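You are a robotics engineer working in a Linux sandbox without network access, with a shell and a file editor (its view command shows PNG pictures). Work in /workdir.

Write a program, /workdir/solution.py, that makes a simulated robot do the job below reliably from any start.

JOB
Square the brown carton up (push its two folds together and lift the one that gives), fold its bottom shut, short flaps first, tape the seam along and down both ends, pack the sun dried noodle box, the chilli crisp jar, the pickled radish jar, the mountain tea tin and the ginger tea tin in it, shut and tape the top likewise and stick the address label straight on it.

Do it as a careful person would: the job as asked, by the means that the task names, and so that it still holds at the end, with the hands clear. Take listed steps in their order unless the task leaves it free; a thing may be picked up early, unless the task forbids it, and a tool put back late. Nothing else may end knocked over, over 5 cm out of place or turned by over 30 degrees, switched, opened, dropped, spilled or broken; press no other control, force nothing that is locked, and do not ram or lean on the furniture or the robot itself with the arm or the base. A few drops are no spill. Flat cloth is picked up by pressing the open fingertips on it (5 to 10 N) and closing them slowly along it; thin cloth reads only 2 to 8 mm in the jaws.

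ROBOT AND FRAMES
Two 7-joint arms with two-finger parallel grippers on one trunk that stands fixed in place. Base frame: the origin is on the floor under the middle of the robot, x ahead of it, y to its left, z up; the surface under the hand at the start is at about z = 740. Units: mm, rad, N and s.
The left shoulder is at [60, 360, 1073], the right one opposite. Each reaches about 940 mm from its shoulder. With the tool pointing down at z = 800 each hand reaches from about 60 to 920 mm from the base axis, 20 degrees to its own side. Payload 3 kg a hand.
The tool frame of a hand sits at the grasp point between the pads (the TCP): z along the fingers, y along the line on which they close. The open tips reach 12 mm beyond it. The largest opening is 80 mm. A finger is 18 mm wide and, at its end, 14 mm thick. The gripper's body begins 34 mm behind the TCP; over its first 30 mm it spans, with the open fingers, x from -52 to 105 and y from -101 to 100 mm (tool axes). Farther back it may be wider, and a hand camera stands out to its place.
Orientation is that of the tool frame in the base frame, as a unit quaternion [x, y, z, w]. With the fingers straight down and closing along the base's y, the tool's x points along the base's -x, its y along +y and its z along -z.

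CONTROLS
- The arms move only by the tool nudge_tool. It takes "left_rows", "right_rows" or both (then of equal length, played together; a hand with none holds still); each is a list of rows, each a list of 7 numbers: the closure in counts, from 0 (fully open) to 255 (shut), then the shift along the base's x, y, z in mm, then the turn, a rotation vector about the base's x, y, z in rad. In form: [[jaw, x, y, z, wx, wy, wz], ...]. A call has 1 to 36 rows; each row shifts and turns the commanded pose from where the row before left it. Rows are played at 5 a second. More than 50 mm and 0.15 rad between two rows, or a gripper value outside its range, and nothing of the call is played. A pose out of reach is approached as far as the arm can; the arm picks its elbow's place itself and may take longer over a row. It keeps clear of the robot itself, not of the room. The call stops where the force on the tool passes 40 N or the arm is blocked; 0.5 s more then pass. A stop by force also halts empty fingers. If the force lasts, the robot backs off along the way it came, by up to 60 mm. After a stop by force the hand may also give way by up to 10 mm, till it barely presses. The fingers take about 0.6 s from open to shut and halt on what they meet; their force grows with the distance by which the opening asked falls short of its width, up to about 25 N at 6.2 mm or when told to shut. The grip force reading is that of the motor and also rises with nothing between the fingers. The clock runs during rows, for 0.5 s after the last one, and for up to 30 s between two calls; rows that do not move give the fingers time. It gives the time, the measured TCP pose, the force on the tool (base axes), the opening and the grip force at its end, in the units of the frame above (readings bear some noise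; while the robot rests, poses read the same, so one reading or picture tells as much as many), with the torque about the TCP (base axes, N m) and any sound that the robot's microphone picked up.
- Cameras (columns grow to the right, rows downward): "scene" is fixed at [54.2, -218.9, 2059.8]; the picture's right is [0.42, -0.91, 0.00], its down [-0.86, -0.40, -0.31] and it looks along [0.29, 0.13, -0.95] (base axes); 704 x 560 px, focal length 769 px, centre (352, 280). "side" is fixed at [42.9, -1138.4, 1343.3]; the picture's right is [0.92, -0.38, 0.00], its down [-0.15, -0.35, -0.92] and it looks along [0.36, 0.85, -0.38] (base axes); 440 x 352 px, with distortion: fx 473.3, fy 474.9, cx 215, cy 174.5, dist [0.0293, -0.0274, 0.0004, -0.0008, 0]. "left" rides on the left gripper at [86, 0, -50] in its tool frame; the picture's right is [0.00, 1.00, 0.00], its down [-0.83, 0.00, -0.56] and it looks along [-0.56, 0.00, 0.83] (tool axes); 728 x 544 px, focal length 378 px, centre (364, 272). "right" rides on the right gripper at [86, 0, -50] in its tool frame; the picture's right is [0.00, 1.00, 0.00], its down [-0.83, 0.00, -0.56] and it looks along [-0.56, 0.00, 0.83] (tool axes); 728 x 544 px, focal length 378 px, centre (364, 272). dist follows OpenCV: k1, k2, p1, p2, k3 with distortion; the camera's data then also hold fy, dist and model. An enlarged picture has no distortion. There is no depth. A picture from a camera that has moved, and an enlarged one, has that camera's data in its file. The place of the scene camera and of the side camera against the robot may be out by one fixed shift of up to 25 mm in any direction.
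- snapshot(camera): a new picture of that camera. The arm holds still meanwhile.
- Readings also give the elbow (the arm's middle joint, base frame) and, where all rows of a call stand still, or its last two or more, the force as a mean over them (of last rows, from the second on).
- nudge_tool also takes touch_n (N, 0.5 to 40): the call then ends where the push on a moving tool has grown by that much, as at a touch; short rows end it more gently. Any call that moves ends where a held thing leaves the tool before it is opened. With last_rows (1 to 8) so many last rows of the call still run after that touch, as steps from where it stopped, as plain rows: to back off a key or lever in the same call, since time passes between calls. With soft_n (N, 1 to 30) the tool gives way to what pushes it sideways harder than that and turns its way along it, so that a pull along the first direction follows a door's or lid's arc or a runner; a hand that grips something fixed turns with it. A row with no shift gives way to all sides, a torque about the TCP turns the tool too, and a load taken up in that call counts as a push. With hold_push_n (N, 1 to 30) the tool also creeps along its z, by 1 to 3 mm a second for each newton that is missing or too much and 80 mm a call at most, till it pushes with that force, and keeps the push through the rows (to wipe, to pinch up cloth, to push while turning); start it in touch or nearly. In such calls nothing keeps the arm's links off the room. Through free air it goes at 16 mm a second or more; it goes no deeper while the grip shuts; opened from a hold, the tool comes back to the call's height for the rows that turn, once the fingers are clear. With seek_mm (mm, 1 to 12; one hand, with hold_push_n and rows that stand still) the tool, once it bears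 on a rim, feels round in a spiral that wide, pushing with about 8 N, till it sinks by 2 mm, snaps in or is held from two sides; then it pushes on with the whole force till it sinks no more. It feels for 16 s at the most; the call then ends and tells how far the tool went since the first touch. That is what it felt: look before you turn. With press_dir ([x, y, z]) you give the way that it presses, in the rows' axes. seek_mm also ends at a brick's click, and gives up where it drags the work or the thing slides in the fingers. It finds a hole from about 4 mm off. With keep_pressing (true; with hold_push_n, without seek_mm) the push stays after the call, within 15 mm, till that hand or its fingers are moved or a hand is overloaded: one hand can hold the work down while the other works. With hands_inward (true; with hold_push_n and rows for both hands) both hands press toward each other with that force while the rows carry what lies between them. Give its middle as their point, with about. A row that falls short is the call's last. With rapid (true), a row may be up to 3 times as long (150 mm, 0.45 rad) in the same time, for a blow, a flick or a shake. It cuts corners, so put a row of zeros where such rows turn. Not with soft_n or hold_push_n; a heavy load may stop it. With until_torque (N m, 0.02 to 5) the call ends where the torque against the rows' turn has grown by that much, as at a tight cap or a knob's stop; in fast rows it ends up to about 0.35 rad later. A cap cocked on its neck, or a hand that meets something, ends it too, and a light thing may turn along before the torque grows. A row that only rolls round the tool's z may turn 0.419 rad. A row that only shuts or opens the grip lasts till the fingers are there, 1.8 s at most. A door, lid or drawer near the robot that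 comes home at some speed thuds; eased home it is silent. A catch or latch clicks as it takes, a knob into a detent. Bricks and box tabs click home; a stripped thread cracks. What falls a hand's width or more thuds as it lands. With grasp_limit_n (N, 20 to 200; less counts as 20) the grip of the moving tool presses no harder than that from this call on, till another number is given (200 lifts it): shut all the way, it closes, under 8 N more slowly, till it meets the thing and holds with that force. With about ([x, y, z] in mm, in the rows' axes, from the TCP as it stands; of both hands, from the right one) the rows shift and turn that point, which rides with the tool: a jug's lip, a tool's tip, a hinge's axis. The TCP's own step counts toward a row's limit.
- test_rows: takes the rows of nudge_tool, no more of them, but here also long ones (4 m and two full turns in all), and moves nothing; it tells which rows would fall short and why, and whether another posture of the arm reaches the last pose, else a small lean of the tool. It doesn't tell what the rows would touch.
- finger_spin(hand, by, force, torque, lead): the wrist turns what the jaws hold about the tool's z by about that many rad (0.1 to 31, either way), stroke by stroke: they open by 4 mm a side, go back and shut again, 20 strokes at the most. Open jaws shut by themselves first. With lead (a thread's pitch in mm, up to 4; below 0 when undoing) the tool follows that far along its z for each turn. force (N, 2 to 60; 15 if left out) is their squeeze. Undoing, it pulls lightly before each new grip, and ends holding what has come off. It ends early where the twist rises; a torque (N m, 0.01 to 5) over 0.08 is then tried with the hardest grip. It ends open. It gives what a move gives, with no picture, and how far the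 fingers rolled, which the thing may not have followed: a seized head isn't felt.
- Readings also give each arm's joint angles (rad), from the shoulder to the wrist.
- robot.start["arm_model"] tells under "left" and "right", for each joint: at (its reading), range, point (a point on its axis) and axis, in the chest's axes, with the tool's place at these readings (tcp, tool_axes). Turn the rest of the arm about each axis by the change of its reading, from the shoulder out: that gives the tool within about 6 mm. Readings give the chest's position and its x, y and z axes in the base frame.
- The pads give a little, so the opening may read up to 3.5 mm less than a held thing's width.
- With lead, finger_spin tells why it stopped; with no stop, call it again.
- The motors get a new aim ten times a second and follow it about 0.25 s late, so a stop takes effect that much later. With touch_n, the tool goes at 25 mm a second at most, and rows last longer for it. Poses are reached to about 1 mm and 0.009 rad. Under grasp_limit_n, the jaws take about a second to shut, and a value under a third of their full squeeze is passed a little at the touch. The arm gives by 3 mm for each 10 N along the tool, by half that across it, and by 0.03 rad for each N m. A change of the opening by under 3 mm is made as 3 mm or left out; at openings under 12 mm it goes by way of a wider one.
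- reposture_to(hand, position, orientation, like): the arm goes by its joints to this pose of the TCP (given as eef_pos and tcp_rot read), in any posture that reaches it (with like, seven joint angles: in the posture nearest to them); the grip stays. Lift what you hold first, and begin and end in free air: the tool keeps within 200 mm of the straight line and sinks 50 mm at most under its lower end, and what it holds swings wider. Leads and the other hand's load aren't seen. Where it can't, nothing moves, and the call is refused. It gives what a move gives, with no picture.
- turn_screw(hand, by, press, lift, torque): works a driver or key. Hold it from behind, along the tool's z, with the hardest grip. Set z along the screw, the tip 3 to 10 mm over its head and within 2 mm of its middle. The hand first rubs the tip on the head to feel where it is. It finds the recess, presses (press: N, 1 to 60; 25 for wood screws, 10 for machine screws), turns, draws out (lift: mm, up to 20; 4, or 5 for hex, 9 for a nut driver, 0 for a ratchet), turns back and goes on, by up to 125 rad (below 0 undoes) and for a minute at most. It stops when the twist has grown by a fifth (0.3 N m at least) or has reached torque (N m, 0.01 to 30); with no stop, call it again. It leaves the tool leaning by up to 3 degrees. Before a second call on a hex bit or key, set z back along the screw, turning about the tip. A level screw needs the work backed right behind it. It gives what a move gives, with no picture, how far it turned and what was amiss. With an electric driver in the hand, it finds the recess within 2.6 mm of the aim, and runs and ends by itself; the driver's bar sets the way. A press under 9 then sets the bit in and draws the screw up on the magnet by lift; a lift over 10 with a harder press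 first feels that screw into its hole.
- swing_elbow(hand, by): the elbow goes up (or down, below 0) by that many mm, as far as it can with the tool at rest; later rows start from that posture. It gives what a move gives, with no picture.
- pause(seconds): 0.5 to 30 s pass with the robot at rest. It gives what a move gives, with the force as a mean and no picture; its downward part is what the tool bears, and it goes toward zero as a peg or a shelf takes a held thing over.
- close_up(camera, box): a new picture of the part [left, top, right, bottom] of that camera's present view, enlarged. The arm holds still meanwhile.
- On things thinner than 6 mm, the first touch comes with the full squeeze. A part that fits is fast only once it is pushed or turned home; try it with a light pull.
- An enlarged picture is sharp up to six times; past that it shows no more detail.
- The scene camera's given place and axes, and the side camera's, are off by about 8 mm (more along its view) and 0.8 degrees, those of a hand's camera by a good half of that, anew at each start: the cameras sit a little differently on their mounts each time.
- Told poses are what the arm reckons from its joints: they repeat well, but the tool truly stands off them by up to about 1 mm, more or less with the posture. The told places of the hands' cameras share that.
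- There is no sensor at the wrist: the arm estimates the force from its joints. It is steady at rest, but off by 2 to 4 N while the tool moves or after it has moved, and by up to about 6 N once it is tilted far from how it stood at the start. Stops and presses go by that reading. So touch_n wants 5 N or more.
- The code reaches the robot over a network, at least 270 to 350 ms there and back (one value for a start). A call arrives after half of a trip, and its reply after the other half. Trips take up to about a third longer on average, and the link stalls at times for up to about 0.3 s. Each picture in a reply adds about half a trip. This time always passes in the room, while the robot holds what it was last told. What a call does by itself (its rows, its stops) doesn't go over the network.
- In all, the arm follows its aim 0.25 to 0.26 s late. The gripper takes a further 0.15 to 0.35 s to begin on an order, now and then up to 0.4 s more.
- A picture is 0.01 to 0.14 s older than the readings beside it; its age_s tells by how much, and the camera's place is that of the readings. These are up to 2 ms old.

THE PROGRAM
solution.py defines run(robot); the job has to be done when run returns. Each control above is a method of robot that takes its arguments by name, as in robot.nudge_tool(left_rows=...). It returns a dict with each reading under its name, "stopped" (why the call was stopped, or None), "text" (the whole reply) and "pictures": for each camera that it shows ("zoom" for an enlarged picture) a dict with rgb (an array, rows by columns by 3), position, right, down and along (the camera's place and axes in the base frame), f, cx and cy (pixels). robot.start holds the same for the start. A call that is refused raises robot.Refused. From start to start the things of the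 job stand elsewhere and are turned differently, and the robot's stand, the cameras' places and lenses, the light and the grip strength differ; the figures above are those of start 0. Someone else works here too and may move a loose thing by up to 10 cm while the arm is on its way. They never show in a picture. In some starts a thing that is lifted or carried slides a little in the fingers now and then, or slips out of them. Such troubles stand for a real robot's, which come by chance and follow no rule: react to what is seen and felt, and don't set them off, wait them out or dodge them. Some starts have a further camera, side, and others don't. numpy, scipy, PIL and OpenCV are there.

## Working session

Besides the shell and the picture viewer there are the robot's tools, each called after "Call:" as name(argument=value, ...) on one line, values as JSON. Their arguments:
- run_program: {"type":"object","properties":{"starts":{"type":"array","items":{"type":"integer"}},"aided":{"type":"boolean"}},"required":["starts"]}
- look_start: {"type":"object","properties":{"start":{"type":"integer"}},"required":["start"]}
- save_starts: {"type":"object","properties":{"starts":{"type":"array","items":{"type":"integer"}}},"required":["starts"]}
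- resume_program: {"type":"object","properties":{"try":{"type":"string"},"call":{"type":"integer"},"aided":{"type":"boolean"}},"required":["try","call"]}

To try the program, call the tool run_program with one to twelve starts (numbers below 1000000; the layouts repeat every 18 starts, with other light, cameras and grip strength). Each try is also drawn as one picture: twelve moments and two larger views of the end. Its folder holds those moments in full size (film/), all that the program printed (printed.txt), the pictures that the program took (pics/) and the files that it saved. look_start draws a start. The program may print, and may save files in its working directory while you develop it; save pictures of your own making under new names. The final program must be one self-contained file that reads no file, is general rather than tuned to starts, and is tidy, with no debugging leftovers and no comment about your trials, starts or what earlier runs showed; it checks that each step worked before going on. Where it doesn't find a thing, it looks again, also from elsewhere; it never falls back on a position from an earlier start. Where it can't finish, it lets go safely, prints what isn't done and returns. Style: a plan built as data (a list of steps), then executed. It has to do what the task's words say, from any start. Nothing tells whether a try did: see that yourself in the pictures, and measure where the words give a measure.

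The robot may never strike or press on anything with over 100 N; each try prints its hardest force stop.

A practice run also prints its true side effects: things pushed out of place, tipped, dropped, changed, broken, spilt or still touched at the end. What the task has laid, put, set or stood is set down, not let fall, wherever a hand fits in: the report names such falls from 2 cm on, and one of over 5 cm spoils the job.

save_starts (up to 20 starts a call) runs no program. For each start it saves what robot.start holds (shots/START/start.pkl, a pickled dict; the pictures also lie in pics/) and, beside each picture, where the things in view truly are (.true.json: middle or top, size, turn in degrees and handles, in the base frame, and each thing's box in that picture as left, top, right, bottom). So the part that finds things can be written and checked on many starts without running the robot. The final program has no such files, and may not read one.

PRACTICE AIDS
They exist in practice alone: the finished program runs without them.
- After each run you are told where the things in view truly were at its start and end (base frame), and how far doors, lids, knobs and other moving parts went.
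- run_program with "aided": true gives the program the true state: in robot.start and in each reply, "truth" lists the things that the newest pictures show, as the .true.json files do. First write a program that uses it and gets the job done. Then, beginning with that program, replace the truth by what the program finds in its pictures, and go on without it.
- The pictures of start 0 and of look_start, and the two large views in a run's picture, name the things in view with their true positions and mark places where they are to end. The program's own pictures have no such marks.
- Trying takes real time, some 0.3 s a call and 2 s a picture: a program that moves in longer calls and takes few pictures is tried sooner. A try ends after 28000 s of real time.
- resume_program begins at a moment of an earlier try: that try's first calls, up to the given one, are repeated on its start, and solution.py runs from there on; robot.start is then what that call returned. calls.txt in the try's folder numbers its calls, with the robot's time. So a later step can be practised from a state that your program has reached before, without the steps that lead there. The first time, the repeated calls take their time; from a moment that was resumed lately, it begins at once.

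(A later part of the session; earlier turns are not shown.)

```bash
cd /workdir; cat src/e_carton.py
```

```text
# ---------------------------------------------------------------- moves on the carton. Its frame has the origin in
# the middle of the walls, x across the seam and away from the robot, y along the seam, z toward the flaps at hand

BOTTOM_UP, UPRIGHT = TABLE + 119, TABLE + 50        # height of that origin
LID = 52                                            # outer face of the shut flaps
ACROSS = axes(-Z, Y)                                # fingers down, closing across the seam
CARD = (1.5, 8)                                     # what the jaws read on a flap


def placed(frame, moves):
    """The moves, given in the frame's axes, in those of the base."""
    def place(point):
        return (frame @ point[0], point[1]) if isinstance(point, tuple) else frame @ point
    return [move._replace(ways={h: [place(p) for p in way] for h, way in move.ways.items()}) for move in moves]


def from_above(moves):
    """The moves, with each hand coming down from the travelling height and going up to it again."""
    ways, out = strokes(moves), []
    for move in moves:
        fresh = {h: [raised(ways[h][0])] for h in move.ways if all(h not in m.ways for m in out)}
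        out += [Move(fresh), move] if fresh else [move]
    return out + [go(hand, raised(way[-1])) for hand, way in ways.items()]


def clear_of_table(carton, foot, head, gap):
    """The carton's pose, moved up or down till its lowest edge is `gap` over the table."""
    lowest = min(apply(carton, (x, 0, z))[2] for x in (-74, 74) for z in (-foot, head))
    return shift(z=TABLE + gap - lowest) @ carton


def square_up(flat):
    """The hands push the flat's two folds together and lift the right one; then the right hand hooks over it and
    bends the walls well past upright, so that they spring back square. Angles are those of the short walls."""
    def left_fold(angle):
        return flat @ shift(0, 170 - 100 * (cos_sin(40)[0] - cos_sin(np.clip(angle, 40, 90))[0]))

    def right_fold(angle, inward, down):
        c, s = cos_sin(angle)
        return vec(0, -200 - 140 * c - 4 * s + inward, 4 + 140 * s - down)

    def stop(angle, press):
        (c, s), tilt = cos_sin(angle), np.interp(angle, (15, 55), (0, 12))
        pose = touch((0, 0, np.interp(angle, (30, 60), (2, 5)) + 16 * cos_sin(tilt)[1]), turn(X, -tilt) @ ACROSS, (-8, 0, 12))
        knuckles = apply(pose, [(-52, 0, -42), (-52, 0, -80)]) - 4 * Z
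        return left_fold(angle) @ shift(0, max(4 * s, *(4 - knuckles @ (0, s, c)) / s) - press) @ pose

    def prise(hand, stage):
        angle, press = stage[:2]
        pose = stop(angle, press) if hand == 'left' else left_fold(angle) @ touch(
            right_fold(angle, press, np.interp(angle, (2, 60), (7, 10))), ACROSS, (8, 0, 12))
        return shift(z=sum(stage[2:])) @ pose, 0

    def hook(angle, inward, down=1):
        return left_fold(angle) @ touch(right_fold(angle, inward, down - 4), turn(X, 15) @ DOWN, (0, -30, -4))

    def opening(hand, angle):
        press = np.interp(angle, (12, 27), (4, 2))
        return stop(angle, press) if hand == 'left' else hook(angle, press, np.interp(angle, (88, 102), (1, 5)))

    return from_above([
        both(prise, (2, -7, 80)), both(prise, (2, -7, 20)), both(prise, (2, -7), step=5, guard=15), both(prise, (2, 9.5), step=1.5),
        both(prise, *[(a, np.interp(a, (6, 14, 25), (9.5, 4.5, 2.5))) for a in range(3, 41)]),
        go('right', prise('right', (40, -4)), prise('right', (20, -14)), prise('right', (20, -14, 90)), step=10),
        go('right', (hook(12, -12, -70), 64), hook(12, -12, -10), hook(12, -12), step=20),
        both(opening, *range(12, 103, 3), step=10),
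        go('left', stop(102, -15), step=5), go('left', shift(z=150) @ stop(102, -30)),
        go('right', *[hook(a, 0, 5) for a in range(104, 125, 2)], step=10),
        go('right', *[hook(a, 0, 4) for a in np.arange(124.5, 138, 0.5)], touch=8, wait=6),
        go('right', *[hook(a, 0, np.interp(a, (75, 95, 125), (-10, 0, 3))) for a in range(125, 74, -5)], step=10),
        go('right', hook(75, -40, -70), step=20)])


def stand_up(lying, goal, hand, camera):
    """Takes the lying carton by its upper long flap and stands it at the goal with that flap up."""
    foot, pitch = goal[2, 3] - TABLE, 35

    def rolled(angle):
        return lying @ shift(-74, 0, -foot) @ turn(Y, angle) @ shift(74, 0, foot)

    def on_flap(carton, skew=0):
        return carton @ shift(72, 0, 100) @ turn(Y, skew) @ axes(-Z, camera * Y)

    start, end = on_flap(lying, pitch), on_flap(goal)
    lift = [(on_flap(rolled(a), pitch - a), 7 + 28 * math.tan(math.radians(pitch - a))) for a in range(0, pitch + 1, 5)]
    carry = [on_flap(clear_of_table(blend(rolled(pitch), goal, s), foot, 119, 14)) for s in np.linspace(0, 1, 9)]
    return from_above([go(hand, (shift(*lying[:3, 2] * 55) @ start, 80), step=30), go(hand, start, step=30),
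                       go(hand, lift[0]), go(hand, *lift[1:], step=8), go(hand, (lift[-1][0], 0), width=CARD),
                       go(hand, *carry, step=20, width=CARD), go(hand, end, step=4), go(hand, (end, 40))])


def squeezed(start, way, across, opening, lean=0):
    """Both hands press the sides of their fingers on the ends of the carton at `start` and lead it along the way."""
    def at_end(hand, frame, room, lift=0):
        return shift(z=lift) @ frame @ shift(across, SIDE[hand] * (114 + room), 33) @ turn(Y, lean) @ axes(-Z, SIDE[hand] * Y)

    return from_above([both(lambda hand, lift: (at_end(hand, start, 18, lift), opening), 90),
                       both(lambda hand, room: at_end(hand, start, room), 18, step=15),
                       both(lambda hand, room: at_end(hand, start, room), -3.5, step=4),
                       both(lambda hand, frame: at_end(hand, frame, -3.5), *way, step=8),
                       both(lambda hand, room: at_end(hand, way[-1], room), 18 if opening else 45, step=8)])


def carries(carton, goal):
    way = [shift(z=14) @ blend(carton, goal, s) for s in np.linspace(0, 1, 9)] + [goal]
    return [squeezed(carton, way, across, opening, lean) for across, opening, lean in ((0, 70, 0), (25, 50, 9))]


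def tip_over(carton, lying, roll=66):
    """The hands roll the bottom-up carton most of the way; then its edge drags on the table and it turns in the grip."""
    def leaning(angle):
        return lying @ turn(Y, 180) @ shift(74, 0, -48) @ turn(Y, angle - 90) @ shift(-74, 0, 48)

    def slipped(angle):
        return leaning(angle) @ shift(-52, 0, 33) @ turn(Y, roll - angle) @ shift(52, 0, -33)

    ahead = shift(*lying[:3, 2] * 50) @ leaning(roll)
    way = [clear_of_table(blend(carton, ahead, s), 119, LID, 10) for s in np.linspace(0, 1, 13)]
    return squeezed(carton, way + [slipped(a) for a in np.linspace(roll, 90, 7)], -52, 0)


def fold_short_flap(carton, hand, side, peak=108):
    """The shut fingers take a short flap by its free edge and crease it past the flat."""
    def on_edge(angle, press):
        c, s = cos_sin(angle)
        return shift(-28, side * (102 - 71 * s + 4 * c), 56 + 71 * c + 4 * s - press) @ DOWN

    return from_above(placed(carton, [
        go(hand, (on_edge(0, -7), 0)), go(hand, on_edge(0, 3.5), step=3),
        go(hand, *[on_edge(a, 3.5) for a in np.linspace(0, peak, 19)[1:]], step=8, wait=8),
        go(hand, *[on_edge(a, 0) for a in np.linspace(peak, 45, 6)[1:]], on_edge(45, -70), step=20)]))


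def bend_flaps(carton, first, last, far=None, splay=0, wait=0):
    """Both hands push the short flaps, or the long ones with the hand `far` on the far one, from one angle to
    another. Angles count outward from upright. The hands lean away from each other by `splay`."""
    def on_flap(hand, stage):
        angle, lift = stage
        flap = turn(Z, 90 * SIDE[hand]) @ shift(102, 0, 44) if far is None else turn(Z, 180 * (hand != far)) @ shift(72, 0, 48)
        (c, s), lean = cos_sin(angle), max(0, 14 - 0.1 * angle)
        on_edge = push * (angle - lean) < 0
        place = (71 if on_edge else 60) * vec(s, 0, c) - 2 * push * vec(c, 0, -s) + lift * Z
        corner = 8 * push * np.sign(cos_sin(angle - lean)[0]), 0, 0 if on_edge else 12
        return carton @ flap @ touch(place, turn(Y, lean) @ turn(X, -splay * SIDE[far or hand]) @ axes(-Z, X), corner), 0

    push = np.sign(last - first)
    start, release = first - 12 * push, last - 30 * push
    return from_above([both(on_flap, (start, 60)), both(on_flap, (start, 0), step=20),
                       both(on_flap, *[(a, 0) for a in np.linspace(start, last, 25)[1:]], step=10, wait=wait),
                       both(on_flap, *[(a, 0) for a in np.linspace(last, release, 6)[1:]], (release, 110), step=15)])


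def fold_long_flaps(carton, hand, pitch=0):
    """This hand rolls each long flap in by its end while the other holds down what is folded."""
    holder, end = OTHER[hand], SIDE[hand]

    def pinch(side, angle, out=0):
        c, s = cos_sin(pitch)
        return (shift(70 * side, 0, 48) @ turn(Y, -angle * side) @ shift(2 * side, end * (91 + out), 54)
                @ axes(vec(0, -end * c, -s), Z))

    def roll(side):
        return [go(hand, (pinch(side, 0, 70), 50), step=30), go(hand, pinch(side, 0), step=20),
                go(hand, (pinch(side, 0), 0), width=CARD), go(hand, *[pinch(side, a) for a in np.linspace(5, 60, 12)])]

    def leave(side):
        return [go(hand, (pinch(side, 60), 12)), go(hand, pinch(side, 60, 70), step=15)]

    def on_far_flap(height):
        return touch((36, -60 * end, LID + height), turn(Y, 25) @ DOWN, (-8, 0, 12))

    def on_short_flaps(height):
        return shift(-38, 0, 56 + height) @ DOWN

    def on_both(height):
        return shift(0, -70 * end, 60 + height) @ axes(-Z, -end * Y)

    return from_above(placed(carton, [
        go(holder, (on_short_flaps(60), 80)), go(holder, on_short_flaps(0), step=10), *roll(1),
        go(holder, on_short_flaps(104)), go(holder, (on_far_flap(95), 0), on_far_flap(40)),
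        go(holder, on_far_flap(21), step=8), *leave(1), go(holder, on_far_flap(-1), step=6), *roll(-1),
        go(holder, (on_far_flap(75), 50), step=30), go(holder, on_both(75), on_both(55), step=30),
        go(holder, on_both(30), step=8), *leave(-1), go(holder, on_both(2), step=6), go(holder, on_both(75), step=15)]))


DROOP = 19                                          # the tape gun sags till its handle lies on the hand's camera
GUN_IN_HAND = turn(Y, DROOP)                        # gun axes: x toward the handle's tail, z toward the plate
GRASP = 75.0                                        # from the roll's middle to the jaws, along the handle
HANDLE = (17, 30)
ROLLER = vec(-103 - GRASP, -34.4, 0)
GUN_BODY = np.array(beads((121, 0, 0), (-2, 0, 0), 19, 6) + beads((-142, -15, -12), (-172, -28, -12), 19, 2)
                    + beads((-142, -15, 12), (-172, -28, 12), 19, 2)
                    + [[30 * math.cos(a) - GRASP, 30 * math.sin(a) + 27, 0, 34] for a in np.arange(6) * math.pi / 3])
GUN_BODY[:, :3] = apply(GUN_IN_HAND, GUN_BODY[:, :3])


def gun_pose(along, height, slope):
    """The roller's axis `along` the pull, which runs toward -y; the handle rises at `slope` over the pull."""
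    c, s = cos_sin(slope)
    return touch((0, -along, height), axes(-X, vec(0, -c, s)), ROLLER) @ np.linalg.inv(GUN_IN_HAND)


def holder_pose(along, height, aside=0):
    """One open finger on each long flap; as `aside` goes to 1 the hand turns and leans toward the robot."""
    return shift(0, -along, LID + height) @ turn(Z, 40 * aside) @ turn(X, -25 * aside) @ ACROSS @ shift(-8, 0, -12)


def gun_grasp(gun, lean, above=0):
    """`gun` has its origin under the roll's middle and its x toward the roller."""
    return gun @ shift(-GRASP, -27.3, 29 + above) @ DOWN @ turn(Y, -lean)


def take_gun(gun, lean):
    grasp = gun_grasp(gun, lean)
    return from_above([go('right', (gun_grasp(gun, lean, 150), 80)),
                       go('right', (gun_grasp(gun, lean, 55), 50)), go('right', grasp, step=15, guard=12),
                       go('right', (grasp, 0), squeeze=GENTLE, width=HANDLE),
                       go('right', gun_grasp(gun, lean, 100), step=10, wait=1.5),
                       go('right', gun_grasp(gun, lean, 100), squeeze=FIRM, width=HANDLE)])


def put_gun(gun, lean):
    """The sagging roller end meets the table first; the gun then levels itself in the jaws as they go down."""
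    grasp = gun_grasp(gun, lean, 0.5)
    return from_above([go('right', gun_grasp(gun, lean, 110), step=20), go('right', grasp, step=6),
                       go('right', (grasp, 50)), go('right', gun_grasp(gun, lean, 70), step=15)])


def hold_lid(carton):
    """The left hand presses both long flaps shut and leans out of the gun's way."""
    return placed(carton, [
        go('left', (holder_pose(62, 150), 64)), go('left', holder_pose(62, 55)), go('left', holder_pose(62, 5), step=8),
        go('left', (holder_pose(62, 5), 50), *[holder_pose(62, 5 - 6 * s, s) for s in (0.25, 0.5, 0.75, 1)], step=8),
        go('left', holder_pose(62, -5, 1), step=8)])


def lay_tape(carton, first, last):
    """Up one end, along the seam and down the other end, with the handle at slopes from `first` to `last`."""
    def gun(*points, step=4, sound=None):
        return go('right', *[gun_pose(*point) for point in points], step=step, sound=sound)

    def holder(along, height, back=0):
        return shift(-back) @ holder_pose(along, height, 1)

    return placed(carton, [
        gun((-135, 100, 105), step=45), gun((-135, 40, first), (-124, 6, first), step=20),
        gun((-108, 6, first), (-104, 42, first), step=3, sound='rip'), gun((-121, 44, first), (-121, 68, 105), step=8),
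        gun((-96, 68, 95), (-93, 60, 95), (-84, 60, 95)),
        go('left', holder(62, 30), step=10), go('left', holder(40, 38, 130), step=25, slack=35),
        go('left', holder(-20, 50, 150), step=25, slack=35),
        gun((0, 60, 85), (80, 60, 72), step=8, sound='rip'),
        go('left', holder(-65, 35, 100), holder(-65, 25), step=25), go('left', holder(-65, -5), step=6),
        gun((102, 60, 70), (124, 61, 65)), gun((124, 58, last), (122, 42, last), step=15),
        gun((111, 42, last), (108, 6, last), step=3, sound='rip'), gun((112, 5, 40), (112, 5, 54), step=8, sound='snap'),
        gun((140, 5, 45), (160, 130, 65), step=20), go('left', holder(-65, 60), step=15)])


# ---------------------------------------------------------------- moves on the goods

def drag(hand, start, end, spread):
    """The fingertips bear down on a thing's top, at the pose `start`, and slide it over the table."""
    way = [blend(start, end, share) for share in np.linspace(0, 1, 5)]
    return from_above([go(hand, (shift(z=80) @ start, 80)), go(hand, (shift(z=2) @ start, spread), step=15),
                       go(hand, *[start] * 8, push=6), go(hand, *way, step=5, push=6), go(hand, shift(z=60) @ end, step=15)])


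def pick(hand, grasp, width):
    return [go(hand, (shift(z=110) @ grasp, 80)), go(hand, (shift(z=55) @ grasp, width + 13), step=30),
            go(hand, grasp, step=10, guard=10), go(hand, (grasp, 0), squeeze=GENTLE, width=(width - 7, width + 4))]


def set_down(hand, release, width, height):
    return [go(hand, raised(release, height), step=20, width=(width - 7, width + 4)),
            go(hand, shift(z=8) @ release, step=5, guard=14), go(hand, shift(z=-1) @ release, step=2, touch=7),
            go(hand, (release, width + 6)), go(hand, shift(z=60) @ release, step=15, squeeze=FIRM),
            go(hand, (shift(z=130) @ release, 80))]


def transfer(hand, grasp, width, out, height, release):
    """Picks up a thing of that width, draws it `out`, carries it with the TCP at that height and sets it down."""
    free = shift(*out, 3) @ grasp
    return from_above(pick(hand, grasp, width) + [go(hand, free, step=4), go(hand, raised(free, height), step=20)]
                      + set_down(hand, release, width, height))


# ---------------------------------------------------------------- moves on the label. Its frame has x along it, toward
# the feeder; the fingers pinch the near end and point along the label, sloping down by `pitch`

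def label_pinch(along, height, pitch, camera):
    c, s = cos_sin(pitch)
    return touch((along, 0, height), axes(vec(c, 0, -s), camera * Y), (0, 0, 12))


def peel_label(label, hand, camera):
    def pinch(back=0, up=0):
        return label @ label_pinch(-32 - back, 73 + up, 37, camera)

    return from_above([go(hand, (pinch(60, 90), 80)), go(hand, (pinch(45), 36), step=20), go(hand, pinch(), step=5, guard=10),
                       go(hand, (pinch(), 0)), go(hand, pinch(-36, 66), step=3), go(hand, pinch(-20, 130), step=10)])
```

```bash
cd /workdir; cat src/g_job.py
```

```text
# ---------------------------------------------------------------- what is known about the work

BODIES = {name: [(shift(z=KINDS[name].size[2]), KINDS[name].size['jar' in name:])] for name in GOODS}
BODIES.update({
    'gun': [(shift(z=29), (50, 29)), (shift(-125, -27.3, 29), (65, 13, 17)), (shift(75, -45, 29), (40, 28, 29))],
    'label': [(shift(33, 0, 37.5), (60, 60, 37.5)), (shift(z=74), (50, 31, 1))],
    'leaflet': [(shift(48, 0, 133) @ turn(Y, 20), (5, 210, 141))],
    'flat': [(shift(z=7), (118, 169, 7))]})
STRAIGHT = (0, 0, 0, 0)             # angles of the left, right, far and near flaps


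def bodies(name, pose):
    return [(pose @ offset, half) for offset, half in BODIES[name]]


def carton_boxes(carton, flaps):
    if carton[2, 2] < 0.5:
        return [(carton, (74, 104, 119))]
    height = carton[2, 3] - TABLE
    return [(carton @ shift(z=-height) @ offset, half) for offset, half in standing_boxes(height, *flaps)]


def filling(boxes):
    return np.vstack([cloud(box) for box in boxes])


def lying_at(pose):
    return stand(*pose[:2, 3], yaw_of(pose), TABLE + 74) @ turn(Y, -90)


def look_pose(target, bearing, elevation, range_):
    """The tool pose from which the hand's camera looks at the target."""
    c, s = cos_sin(elevation)
    camera = shift(*target) @ turn(Z, bearing) @ shift(-range_ * c, 0, range_ * s)
    return camera @ turn(Y, elevation - 56) @ DOWN @ shift(-86, 0, 50)


class Task(NamedTuple):
    """Something to be done on the carton."""
    variants: object                # gives the lists of moves that would do it, for a pose of the carton
    flaps: tuple = STRAIGHT         # the most room that the flaps take meanwhile
    touching: tuple = WORK
    loads: dict = {}


class Job:
    def __init__(self, robot):
        self.rig, self.eyes = Rig(robot), Eyes()
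        self.at = {}                                # the poses of the things on the table
        self.table = self.half_width = None
        self.bench = None                           # where the flat is to be squared up
        self.carton, self.flaps = None, STRAIGHT
        self.barred = []                            # poses of the carton at which the present step was out of reach
        self.carrier = self.way_back = None         # the hand that holds a thing, and the moves that would put it back

    def note(self, name, pose):
        self.at[name], self.rig.things[name] = pose, bodies(name, pose)

    def forget(self, name):
        del self.at[name], self.rig.things[name]

    def note_carton(self, pose, flaps):
        self.carton, self.flaps, self.rig.things['carton'] = pose, tuple(flaps), carton_boxes(pose, flaps)

    @property
    def goods(self):
        return [name for name in GOODS if name in self.at]

    def on_table(self, points):
        return apply(np.linalg.inv(self.table), points)

    def inset(self, points):
        """How far the outermost of the points lies inside the table's near and side edges."""
        x, y, _ = self.on_table(points).T
        return min(x.min(), self.half_width - np.abs(y).max())

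    # ------------------------------------------------------------ looking

    def snap(self, hand):
        return View(hand, self.rig.robot.snapshot(camera=hand)['pictures'][hand])

    def look(self, hand, poses):
        """A view from the first of the poses that is easy to reach, as a list; empty if none can be reached."""
        try:
            self.rig.perform([[go(hand, (pose, 80))] for pose in poses], ())
        except OutOfReach:
            return []
        return [self.snap(hand)]

    def look_round(self, target, bearing=50, range_=430):
        """A view of the target from each hand. Things that have been moved meanwhile are noted."""
        views = [view for hand in HANDS for view in self.look(hand, [
            look_pose(target, -SIDE[hand] * (bearing + aside), elevation, range_)
            for elevation in (56, 68) for aside in (0, -15, 15, -30, 30)])]
        for name in [name for name in GOODS + ('gun', 'label') if name in self.at]:
            self.track(views, name, 30)
        return views

    def seek(self, views, name, frame, size):
        """Seeks a thing before the leaflet and apart from the things that are known."""
        def allowed(points):
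            before = apply(np.linalg.inv(self.at['leaflet']), points)
            free = (before[..., 0] < -15) | (np.abs(before[..., 1]) > 225)
            for other in set(self.at) & {'gun', *GOODS} - {name}:
                apart = 200 if other == 'gun' and name in GOODS else 42
                free &= np.linalg.norm(points[..., :2] - self.at[other][:2, 3], axis=-1) > apart
            return free
        return find(self.eyes, views, name, frame, size, allowed)

    def track(self, views, name, least=0):
        """Notes where the thing is now, if that is at least so far from its last place. False if it isn't seen."""
        sight = self.seek(views, name, self.at[name], 2 * [140 + 1.3 * np.abs(KINDS[name].parts[0][:, :2]).max()])
        moved = np.linalg.norm(difference(sight.pose, self.at[name])[0])
        seen = sight.support > (0.3 if moved < 10 else 0.6)
        if seen and moved >= least:
            self.note(name, sight.pose)
        return seen

    def see(self, name):
        """Looks at a thing from both hands, and from elsewhere till they show it."""
        views = []
        for bearing in (50, 20, 80):
            views += self.look_round(self.at[name][:3, 3], bearing, 430 if name in ('flat', 'gun') else 330)
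            if self.track(views[-2:], name) or self.track(views, name):
                return self.at[name]
        raise Trouble('the %s is not to be seen' % name)

    def see_carton(self, shape, expected, further, doubt):
        views = []
        for bearing, range_ in ((50, 430), (25, 480), (75, 480)):
            views += self.look_round(vec(*expected[:2, 3], TABLE + 90), bearing, range_)
            guess = np.r_[expected[:2, 3], yaw_of(expected), further]
            sight = find_carton(self.eyes, views, shape, guess, np.r_[30, 30, 15, doubt])
            if sight.support > 0.5:
                return sight.values
        raise Trouble('the carton is not to be seen as it should be')

    def see_lying(self, expected, shut):
        """Notes where the carton lies and gives its skew."""
        *place, skew = self.see_carton(lying_parts(shut), expected, [0], [30])
        self.note_carton(lying_at(stand(*place)), STRAIGHT)
        return skew

    def see_standing(self, expected, flaps):
        values = self.see_carton(standing_parts(expected[2, 3] - TABLE), expected, flaps, np.where(np.less(flaps, -30), 2, 20))
        self.note_carton(stand(*values[:3], expected[2, 3]), values[3:])

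    def approach(self, name, plan, options, touching=WORK):
        """Hovers over a thing till a look confirms its place. Gives the best option and the rest of its moves."""
        for _ in range(4):
            planned = self.at[name]
            index, moves = self.rig.prepare([plan(planned, *option) for option in options], touching + (name,))
            self.rig.play(moves[:2])
            if not self.track([self.snap(*moves[0].ways)], name):
                self.see(name)
            elif distance(planned, self.at[name]) < 10:
                return options[index], plan(self.at[name], *options[index])[2:]
        raise Trouble('the %s is not to be seen' % name)

    # ------------------------------------------------------------ choosing places for the carton

    def ease(self, tasks, carton, floor, enough):
        """The score of the hardest of the tasks with the carton at that pose."""
        things, loads = dict(self.rig.things), self.rig.loads
        score = enough
        if any(distance(pose, carton) < 20 for pose in self.barred):
            return -1
        for task in tasks:
            self.rig.things['carton'], self.rig.loads = carton_boxes(carton, task.flaps), task.loads
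            score = min(score, (gap(self.rig.boxes(task.touching + WORK), filling(self.rig.things['carton'])) - 2) / 40)
            if score > floor:
                score = min(score, self.rig.choose(task.variants(carton), task.touching, floor, score)[0])
            if score <= floor:
                break
        self.rig.things, self.rig.loads = things, loads
        return score

    def station(self, tasks, near, later=()):
        """A pose on the table, not far from the given one, at which the tasks are easy, if possible the later ones too."""
        poses = [stand(x, y, yaw, near[2, 3]) for x in range(380, 800, 20) for y in range(-360, 60, 25)
                 for yaw in np.arange(-45, 50, 7.5)]
        poses = [pose for pose in poses if self.inset(apply(pose, [(-72, 0, 0), (0, 104, 0), (0, -104, 0)])) > 8]
        poses.sort(key=lambda pose: distance(pose, near))
        for wanted, candidates, floor in [([*later, *tasks], poses[:200], 0.13)] * bool(later) + [(tasks, poses[::2], 0)]:
            best = floor, None
            for count, pose in enumerate(candidates):
                if best[1] is not None and best[0] >= 0.24 - 0.0006 * count:
                    break
                score = self.ease(wanted, pose, best[0], 0.24)
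                best = (score, pose) if score > best[0] else best
            if best[1] is not None:
                return best[1]
        raise OutOfReach('there is no place for the carton where the arms can work on it')

    def stage(self, tasks, near, least=0):
        """Brings the standing carton to where the tasks are easy, unless they score over `least` where it is."""
        for limit in (least, least / 2, 0):
            if self.ease(tasks, self.carton, limit, 0.15) > limit:
                return
            carried = Task(lambda goal: carries(self.carton, goal), self.flaps)
            goal = self.station(tasks + [carried], stand(*near, self.carton[2, 3]))
            self.rig.perform(carried.variants(goal))
            self.note_carton(goal, self.flaps)
            self.see_standing(goal, self.flaps)

    def do(self, task):
        try:
            self.rig.perform(task.variants(self.carton), task.touching)
        except OutOfReach:
            self.barred.append(self.carton)
            raise

    # ------------------------------------------------------------ letting go

    def withdraw(self):
        """Takes the hands off the work, whatever they were doing."""
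        rig = self.rig
        loaded = [hand for hand in HANDS if hand == self.carrier and rig.width(hand) > 15]
        for hand in HANDS:
            here = rig.aim[hand]
            if hand not in loaded and rig.jaws[hand] == 0 and rig.width(hand) > 1:
                rig.nudge(go(hand, (here, rig.width(hand) + 10), squeeze=FIRM))
                rig.nudge(go(hand, here @ shift(z=-40), step=10, slack=40))
        for hand in HANDS[::-1] * 2:
            try:
                rig.park(hand)
            except Trouble:
                continue
        self.carrier, rig.loads = None, {}
        if loaded:
            rig.perform([self.way_back], tuple(rig.things))
```

```bash
cd /workdir; cat src/h_steps.py src/i_run.py
```

```text
# ---------------------------------------------------------------- steps: looking over the table and making room

def survey(job):
    """Finds everything, and how the cameras sit on their mounts."""
    rig, eyes = job.rig, job.eyes
    rig.things['unseen'] = [(shift(1300, 0, 700), (680, 3000, 305))]
    views = [view for hand in HANDS for view in job.look(hand, [shift(340, 200 * SIDE[hand], 1170) @ DOWN])]
    flat = find(eyes, views, 'flat')
    for hand in HANDS[::-1]:
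        for bearing in (0, 90, -90, 180):
            views += job.look(hand, [look_pose(flat.pose[:3, 3], flat.values[2] + bearing + aside, elevation, 430)
                                     for elevation in (62, 72) for aside in (0, 25, -25)])
    flat = eyes.fit(views, BROWN, lambda: KINDS['flat'].parts, flat.values, (20, 20, 10), (14, 8, 5, 3, 2.5), True)
    table = find_table(eyes, views, flat.pose)
    job.table, job.half_width = table.pose, table.values[3]
    sights = {'flat': flat, 'leaflet': find_leaflet(eyes, views, job.table)}
    for name in ('flat', 'leaflet', 'gun', 'label') + GOODS:
        sight = sights.get(name) or job.seek(views, name, job.table @ shift(200), (300, job.half_width + 60))
        if sight.support < 0.2:
            raise Trouble('the %s is not to be seen' % name)
        job.note(name, sight.pose)
    jars = sorted((job.at[name] for name in GOODS[1:3]), key=lambda jar: -eyes.chart(views, RED, 50, jar, (30, 30), 3)[1][..., 0].mean())
    for name, jar in zip(GOODS[1:3], jars):
        job.note(name, jar)
    del rig.things['unseen']


WORK_STRIP = 168                    # the carton needs the table up to this far left of its middle
NOODLES = GOODS[0]


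def grip_width(name):
    return 2 * KINDS[name].size[1]


def grip(name, yaw=0, offset=0):
    """The tool's pose in the frame of one of the goods. It is held by its top, since the hand does not fit into the carton."""
    return shift(z=42 if name == NOODLES else 58) @ turn(Z, yaw) @ shift(offset) @ DOWN


def yaws(name):
    return sorted(range(-180, 180, max(30, KINDS[name].period)), key=abs)


def grips(name):
    return [(yaw, offset) for offset in ((0, 11, -11) if 'tin' in name else (0,)) for yaw in yaws(name)]


def grip_room(name, poses, boxes):
    """For each pose of one of the goods, the room between the boxes and the hand in its best grip."""
    hand = np.vstack([fingers(grip_width(name) + 13), HAND_BODY[:9:4]])
    centres = apply(np.reshape(poses, (-1, 1, 4, 4)) @ [grip(name, *way) for way in grips(name) if way[0] >= 0], hand[:, :3])
    return np.min([box_distance(box, centres, hand[:, 3]).min(-1) for box in boxes], axis=0).max(1)


def drawn_out(job):
    """Where the noodle box has to be for the hand to fit between it and the leaflet; None if it is there."""
    leaflet, box = job.at['leaflet'], job.at[NOODLES]
    missing = apply(np.linalg.inv(leaflet), box[:3, 3])[0] + 87
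    return shift(*-leaflet[:3, 0] * missing) @ box if missing > 9 else None


def choose_bench(job):
    """Picks the place for squaring up: the flat's own, or a better one near it."""
    flat, noodles = job.at['flat'], drawn_out(job)
    fixed = job.rig.boxes(WORK + GOODS) + ([] if noodles is None else bodies(NOODLES, noodles))
    places = [job.table @ stand(x, y, yaw, 0) for x in range(80, 200, 15) for y in range(-20, 90, 15) for yaw in (0, -10)]
    best = -0.1, None
    for place in sorted([flat] + places, key=lambda place: distance(place, flat)):
        cost = 0 if place is flat else 0.03 + 0.001 * distance(place, flat)
        floor = max(0, best[0] + cost)
        if floor < 0.2 and gap(fixed, filling(bodies('flat', place))) > 5:
            score = min(0.2, job.rig.rate(square_up(place), WORK + GOODS, floor)[0])
            best = (score - cost, place) if score > floor else best
    if best[1] is None:
        raise OutOfReach('there is no place to square the carton up')
    job.bench = best[1]


def arrangement(job):
    """A few moves, as (name, goal), that put the goods out of the way and leave room for the hand at each."""
    path = [box for share in np.linspace(0, 1, 4) for box in bodies('flat', blend(job.at['flat'], job.bench, share))]
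    needed = np.vstack([sweep(square_up(job.bench)), sweep(take_gun(job.at['gun'], 0)), filling(path)])
    needed, fixed = needed[needed[:, 2] - needed[:, 3] < TABLE + 80], job.rig.boxes(WORK + GOODS)
    strip = job.table @ shift(250), (250, WORK_STRIP, 120)

    def aside(name, pose):
        return gap([strip], filling(bodies(name, pose))) > 0 and gap(bodies(name, pose), needed) > 7

    def handy(name, pose):
        own = filling(bodies(name, pose))
        return (job.inset(own[:, :3]) > 8 and gap(fixed, own) > 12 and grip_room(name, pose, fixed + [strip])[0] > 4 and any(
            all(315 < np.linalg.norm((p[:3, 3] - arm.shoulder)[:2]) < 760 for p in (pose, job.at[name])) for arm in job.rig.arms.values()))

    def spots(name, turns, sides):
        poses = [job.table @ stand(x, side * y, yaw, 0) for side in sides for x in range(33, 300, 10)
                 for y in range(196, 350, 10) for yaw in turns]
        return np.array([pose for pose in poses if aside(name, pose) and handy(name, pose)]).reshape(-1, 4, 4)

    def others(at, names):
        return [box for name in names for box in bodies(name, at[name])]

    def attempt(goal):
        at, moves, tightest = dict(job.at), [], 12
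        for name in map(str, rng.permutation(small)):
            blocks = NOODLES not in stay and min(grip_room(NOODLES, goal, bodies(name, at[name]))[0],
                                                 gap(bodies(NOODLES, goal), filling(bodies(name, at[name])))) < 8
            if name not in stay or blocks or rng.random() < 0.1:
                near = others(at, set(job.goods) - {name})
                room = np.min([box_distance(box, small_spots[:, :3, 3] + 20 * Z, 25) for box in near + bodies(NOODLES, goal)], axis=0)
                k = np.argmax(np.minimum(room, rng.uniform(8, 30)) + rng.uniform(0, 3, len(room)))
                tightest = min(tightest, room[k], *grip_room(name, [at[name], small_spots[k]], near + fixed))
                at[name] = small_spots[k]
                moves.append((name, at[name]))
        at[NOODLES] = goal
        moves += [(NOODLES, goal)] * (NOODLES not in stay)
        for k, name in enumerate(job.goods):
            tightest = min(tightest, *grip_room(name, at[name], others(at, job.goods[k + 1:]) + fixed + [strip]))
        return tightest, moves

    rng, small = np.random.default_rng(0), [name for name in job.goods if name != NOODLES]
    stay = [name for name in job.goods if aside(name, job.at[name])]
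    small_spots = spots('ginger tin', [0], [1])
    long_spots = [job.at[NOODLES]] if NOODLES in stay else spots(NOODLES, (0, 90), (1, -1))
    attempts = [attempt(long_spots[k % len(long_spots)]) for k in range(800)] if len(small_spots) and len(long_spots) else []
    attempts = [(tightest - sum(2 + 0.002 * distance(job.at[name], goal) for name, goal in moves), moves)
                for tightest, moves in attempts if tightest > 3]
    if not attempts:
        raise OutOfReach('there is no room to put the goods aside')
    return max(attempts, key=lambda attempt: attempt[0])[1]


def good_moves(job, name, goals, height):
    """A plan for `approach`, and its options, that takes one of the goods to one of these poses at that height."""
    def plan(pose, hand, way, goal):
        under = min(0, box_distance((job.at['label'], (50, 31, 999)), pose[:3, 3], 36))
        return transfer(hand, pose @ grip(name, *way), grip_width(name), 1.5 * under * job.at['label'][:2, 0],
                        height + grip(name)[2, 3], goal @ grip(name, 0, way[1]))

    def fits(way):
        return gap(job.rig.things.get('carton', []), sweep(pick('left', job.at[name] @ grip(name, *way), 60))) > 4

    options = [(hand, way, goal) for way in filter(fits, grips(name)) for goal in goals for hand in HANDS]
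    return plan, sorted(options, key=lambda o: distance(job.at[name] @ grip(name, *o[1]), o[2] @ grip(name)) + 30 * abs(o[1][1]))


def move_good(job, name, goals, height):
    rig = job.rig
    (hand, way, goal), moves = job.approach(name, *good_moves(job, name, goals, height))
    rig.play(moves[:3])
    job.carrier, job.way_back = hand, from_above(set_down(hand, rig.aim[hand], grip_width(name), height + 60))
    try:
        rig.play(moves[3:])
    except Trouble:
        if rig.width(hand) < grip_width(name) - 7:
            job.note(name, stand(*rig.aim[hand][:2, 3], yaw_of(job.at[name])))
        raise
    job.carrier = None
    return goal


def clear_goods(job):
    for name, goal in arrangement(job):
        if name != NOODLES or drawn_out(job) is None:
            job.note(name, move_good(job, name, [goal @ turn(Z, yaw) for yaw in yaws(name)], TABLE + 83))


def slide_flat(job):
    for _ in range(4):
        flat = job.see('flat')
        if distance(flat, job.bench) < 7:
            return
        pressed = [shift(z=24) @ turn(Z, yaw) @ DOWN for yaw in (0, 90, -90)]
        job.rig.perform([drag(hand, flat @ tool, job.bench @ tool, 70) for tool in pressed for hand in HANDS[::-1]], WORK + (NOODLES,))
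        job.note('flat', job.bench)
    raise Trouble('the flat does not slide')


def draw_out_noodles(job):
    def plan(box, hand, yaw):
        tool = shift(z=52) @ turn(Z, yaw) @ DOWN
        return drag(hand, box @ tool, goal @ tool, 60)

    for _ in range(3):
        goal = drawn_out(job)
        if goal is None:
            return
        job.rig.play(job.approach(NOODLES, plan, [(hand, yaw) for hand in HANDS for yaw in (90, -90)])[1])
        job.note(NOODLES, goal)
        job.see(NOODLES)
    raise Trouble('the noodle box does not slide')


# ---------------------------------------------------------------- steps on the carton

def square(job):
    flat = job.see('flat')
    job.rig.perform([square_up(flat)])
    job.forget('flat')
    job.note_carton(lying_at(flat), STRAIGHT)
    if abs(job.see_lying(flat, False)) > 20:
        raise Trouble('the walls are not square')


SPREAD, SHORT_DOWN, LID_DOWN = (75, 75, 68, 68), (-62, -62, 0, 0), (-87, -87, -45, -45)
SHORT_FLAPS = [Task(lambda carton, side=side: [fold_short_flap(carton, hand, side) for hand in HANDS[::side]]) for side in (-1, 1)]
LONG_FLAPS = Task(lambda carton: [fold_long_flaps(carton, hand, pitch) for pitch in (0, 15) for hand in HANDS])
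TAPE = Task(lambda carton: [from_above(hold_lid(carton) + lay_tape(carton, 122, 22))], LID_DOWN, WORK + ('gun',), {'right': GUN_BODY})
GRIPPING = Task(lambda carton: carries(carton, carton))
EASY = {BOTTOM_UP: (415, -150, -30), UPRIGHT: (430, -220, -8)}      # x, y and yaw about which the arms work best
EASY_TAPING, EASY_TIPPING = (410, -150, -30), (460, -150, 0)
LEANS = (0, 8, -8, 16)                              # of the hand that takes the gun


def bending(first, last, long, wait=0):
    hands = [('right', 13), ('left', 0), ('left', 13)] if long else [(None, 0)]
    widest = max(first, last)
    return Task(lambda carton: [bend_flaps(carton, first, last, far, splay, wait) for far, splay in hands],
                (*SPREAD[:2], widest, widest) if long else (widest, widest, 0, 0))


def taping(job):
    return [Task(lambda carton: [take_gun(job.at['gun'], lean) for lean in LEANS], LID_DOWN, ('table', 'gun')), TAPE]


def do(job, task):
    job.stage([task], EASY[round(job.carton[2, 3])])
    job.do(task)


def stand_carton(job, height, tasks):
    standing = Task(lambda goal: [stand_up(job.carton, goal, hand, camera) for hand in HANDS for camera in (1, -1)])
    goal = job.station(tasks + [standing], stand(*EASY[height], height), taping(job) + [GRIPPING])
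    job.rig.perform(standing.variants(goal))
    job.note_carton(goal, STRAIGHT)
    job.see_standing(goal, STRAIGHT)


def stand_bottom_up(job):
    stand_carton(job, BOTTOM_UP, [LONG_FLAPS] + SHORT_FLAPS)


def fold_short_bottom_flaps(job):
    for task in SHORT_FLAPS:
        do(job, task)
    job.see_standing(job.carton, SHORT_DOWN)


def fold_long(job):
    do(job, LONG_FLAPS)
    job.see_standing(job.carton, LID_DOWN)


def tape(job):
    rig = job.rig
    job.stage(taping(job), EASY_TAPING, 0.12)
    (lean,), moves = job.approach('gun', take_gun, [(lean,) for lean in LEANS], ('table',))
    rig.play(moves)
    rig.loads, job.carrier, job.way_back = TAPE.loads, 'right', put_gun(job.at['gun'], lean)
    if rig.robot.snapshot(camera='right')['pictures']['right']['rgb'][:200, 300:520].mean() > 45:
        raise Trouble('the handle of the gun does not lie on the camera')
    job.do(TAPE)
    rig.loads = {}
    rig.perform([job.way_back], TAPE.touching)
    job.carrier = None
    job.see_standing(job.carton, (-90,) * 4)


def tip(job):
    def places(carton):
        return [place for place in (carton @ shift(back) for back in (0, 30, 60))
                if job.inset(apply(place, [(-108, 90, 0), (-108, -90, 0)])) > 0
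                and gap(job.rig.boxes(WORK), cloud((place @ shift(-20), (150, 104, 110)))) > 8]

    def variants(carton):
        return [tip_over(carton, lying_at(place)) for place in places(carton)]

    job.stage([Task(variants, job.flaps)], EASY_TIPPING, 0.08)
    index, moves = job.rig.prepare(variants(job.carton))
    job.rig.play(moves)
    place = places(job.carton)[index]
    job.note_carton(lying_at(place), STRAIGHT)
    job.see_lying(place, True)


SLOTS = dict(zip(GOODS, [(0, 0), (32, -55), (-32, -55), (32, 55), (-32, 55)]))


def slots(carton, name):
    """The poses in which one of the goods may stand in the carton, such that the jaws close along the seam."""
    return [carton @ stand(*SLOTS[name], yaw, -42 + 20 * (name == NOODLES) * 0.6) for yaw in (0, 180)]


def stand_upright(job):
    def packing(name):
        def variants(carton):
            plan, options = good_moves(job, name, slots(carton, name), TABLE + 135)
            return [plan(job.at[name], *option) for option in options]
        return Task(variants, SPREAD, WORK + GOODS)

    stand_carton(job, UPRIGHT, [bending(0, 140, False), bending(0, 130, True), LONG_FLAPS._replace(touching=WORK + GOODS)]
                 + [packing(name) for name in job.goods])


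def spread_flaps(job):
    do(job, bending(0, 140, False))
    do(job, bending(0, 130, True))
    job.see_standing(job.carton, SPREAD)


def pack(job, name):
    move_good(job, name, slots(job.carton, name), TABLE + 135)
    job.forget(name)


def fold_short_top_flaps(job):
    job.see_standing(job.carton, job.flaps)
    do(job, bending(max(job.flaps[:2]), -103, False, 20))
    do(job, bending(max(job.flaps[2:]), 0, True, 20))
    job.see_standing(job.carton, SHORT_DOWN)


PLAN = [
    ('look over the table', survey),
    ('choose a place for squaring up', choose_bench),
    ('put the goods aside', clear_goods),
    ('slide the flat into place', slide_flat),
    ('draw the noodle box away from the leaflet', draw_out_noodles),
    ('put the noodle box aside', clear_goods),
    ('square the carton up', square),
    ('stand it bottom up', stand_bottom_up),
    ('fold the short bottom flaps', fold_short_bottom_flaps),
    ('fold the long bottom flaps', fold_long),
    ('tape the bottom', tape),
    ('tip the carton over', tip),
    ('stand it upright', stand_upright),
    ('spread the top flaps', spread_flaps),
    *[('pack the ' + name, pack, name) for name in GOODS],
    ('fold the short top flaps', fold_short_top_flaps),
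    ('fold the long top flaps', fold_long),
    ('tape the top', tape),
]


def attempt(job, text, step, *arguments):
    """Tries a step up to three times, taking the hands off the work after each failure."""
    job.barred = []
    for _ in range(3):
        try:
            step(job, *arguments)
            return True
        except (Trouble, job.rig.robot.Refused) as trouble:
            print('could not %s: %s' % (text, trouble))
        try:
            job.withdraw()
        except (Trouble, job.rig.robot.Refused) as trouble:
            print('could not take the hands away: %s' % trouble)
    return False


def run(robot):
    job = Job(robot)
    for done, entry in enumerate(PLAN):
        if not attempt(job, *entry):
            print('not done: ' + '; '.join(text for text, *_ in PLAN[done:]))
            return
```

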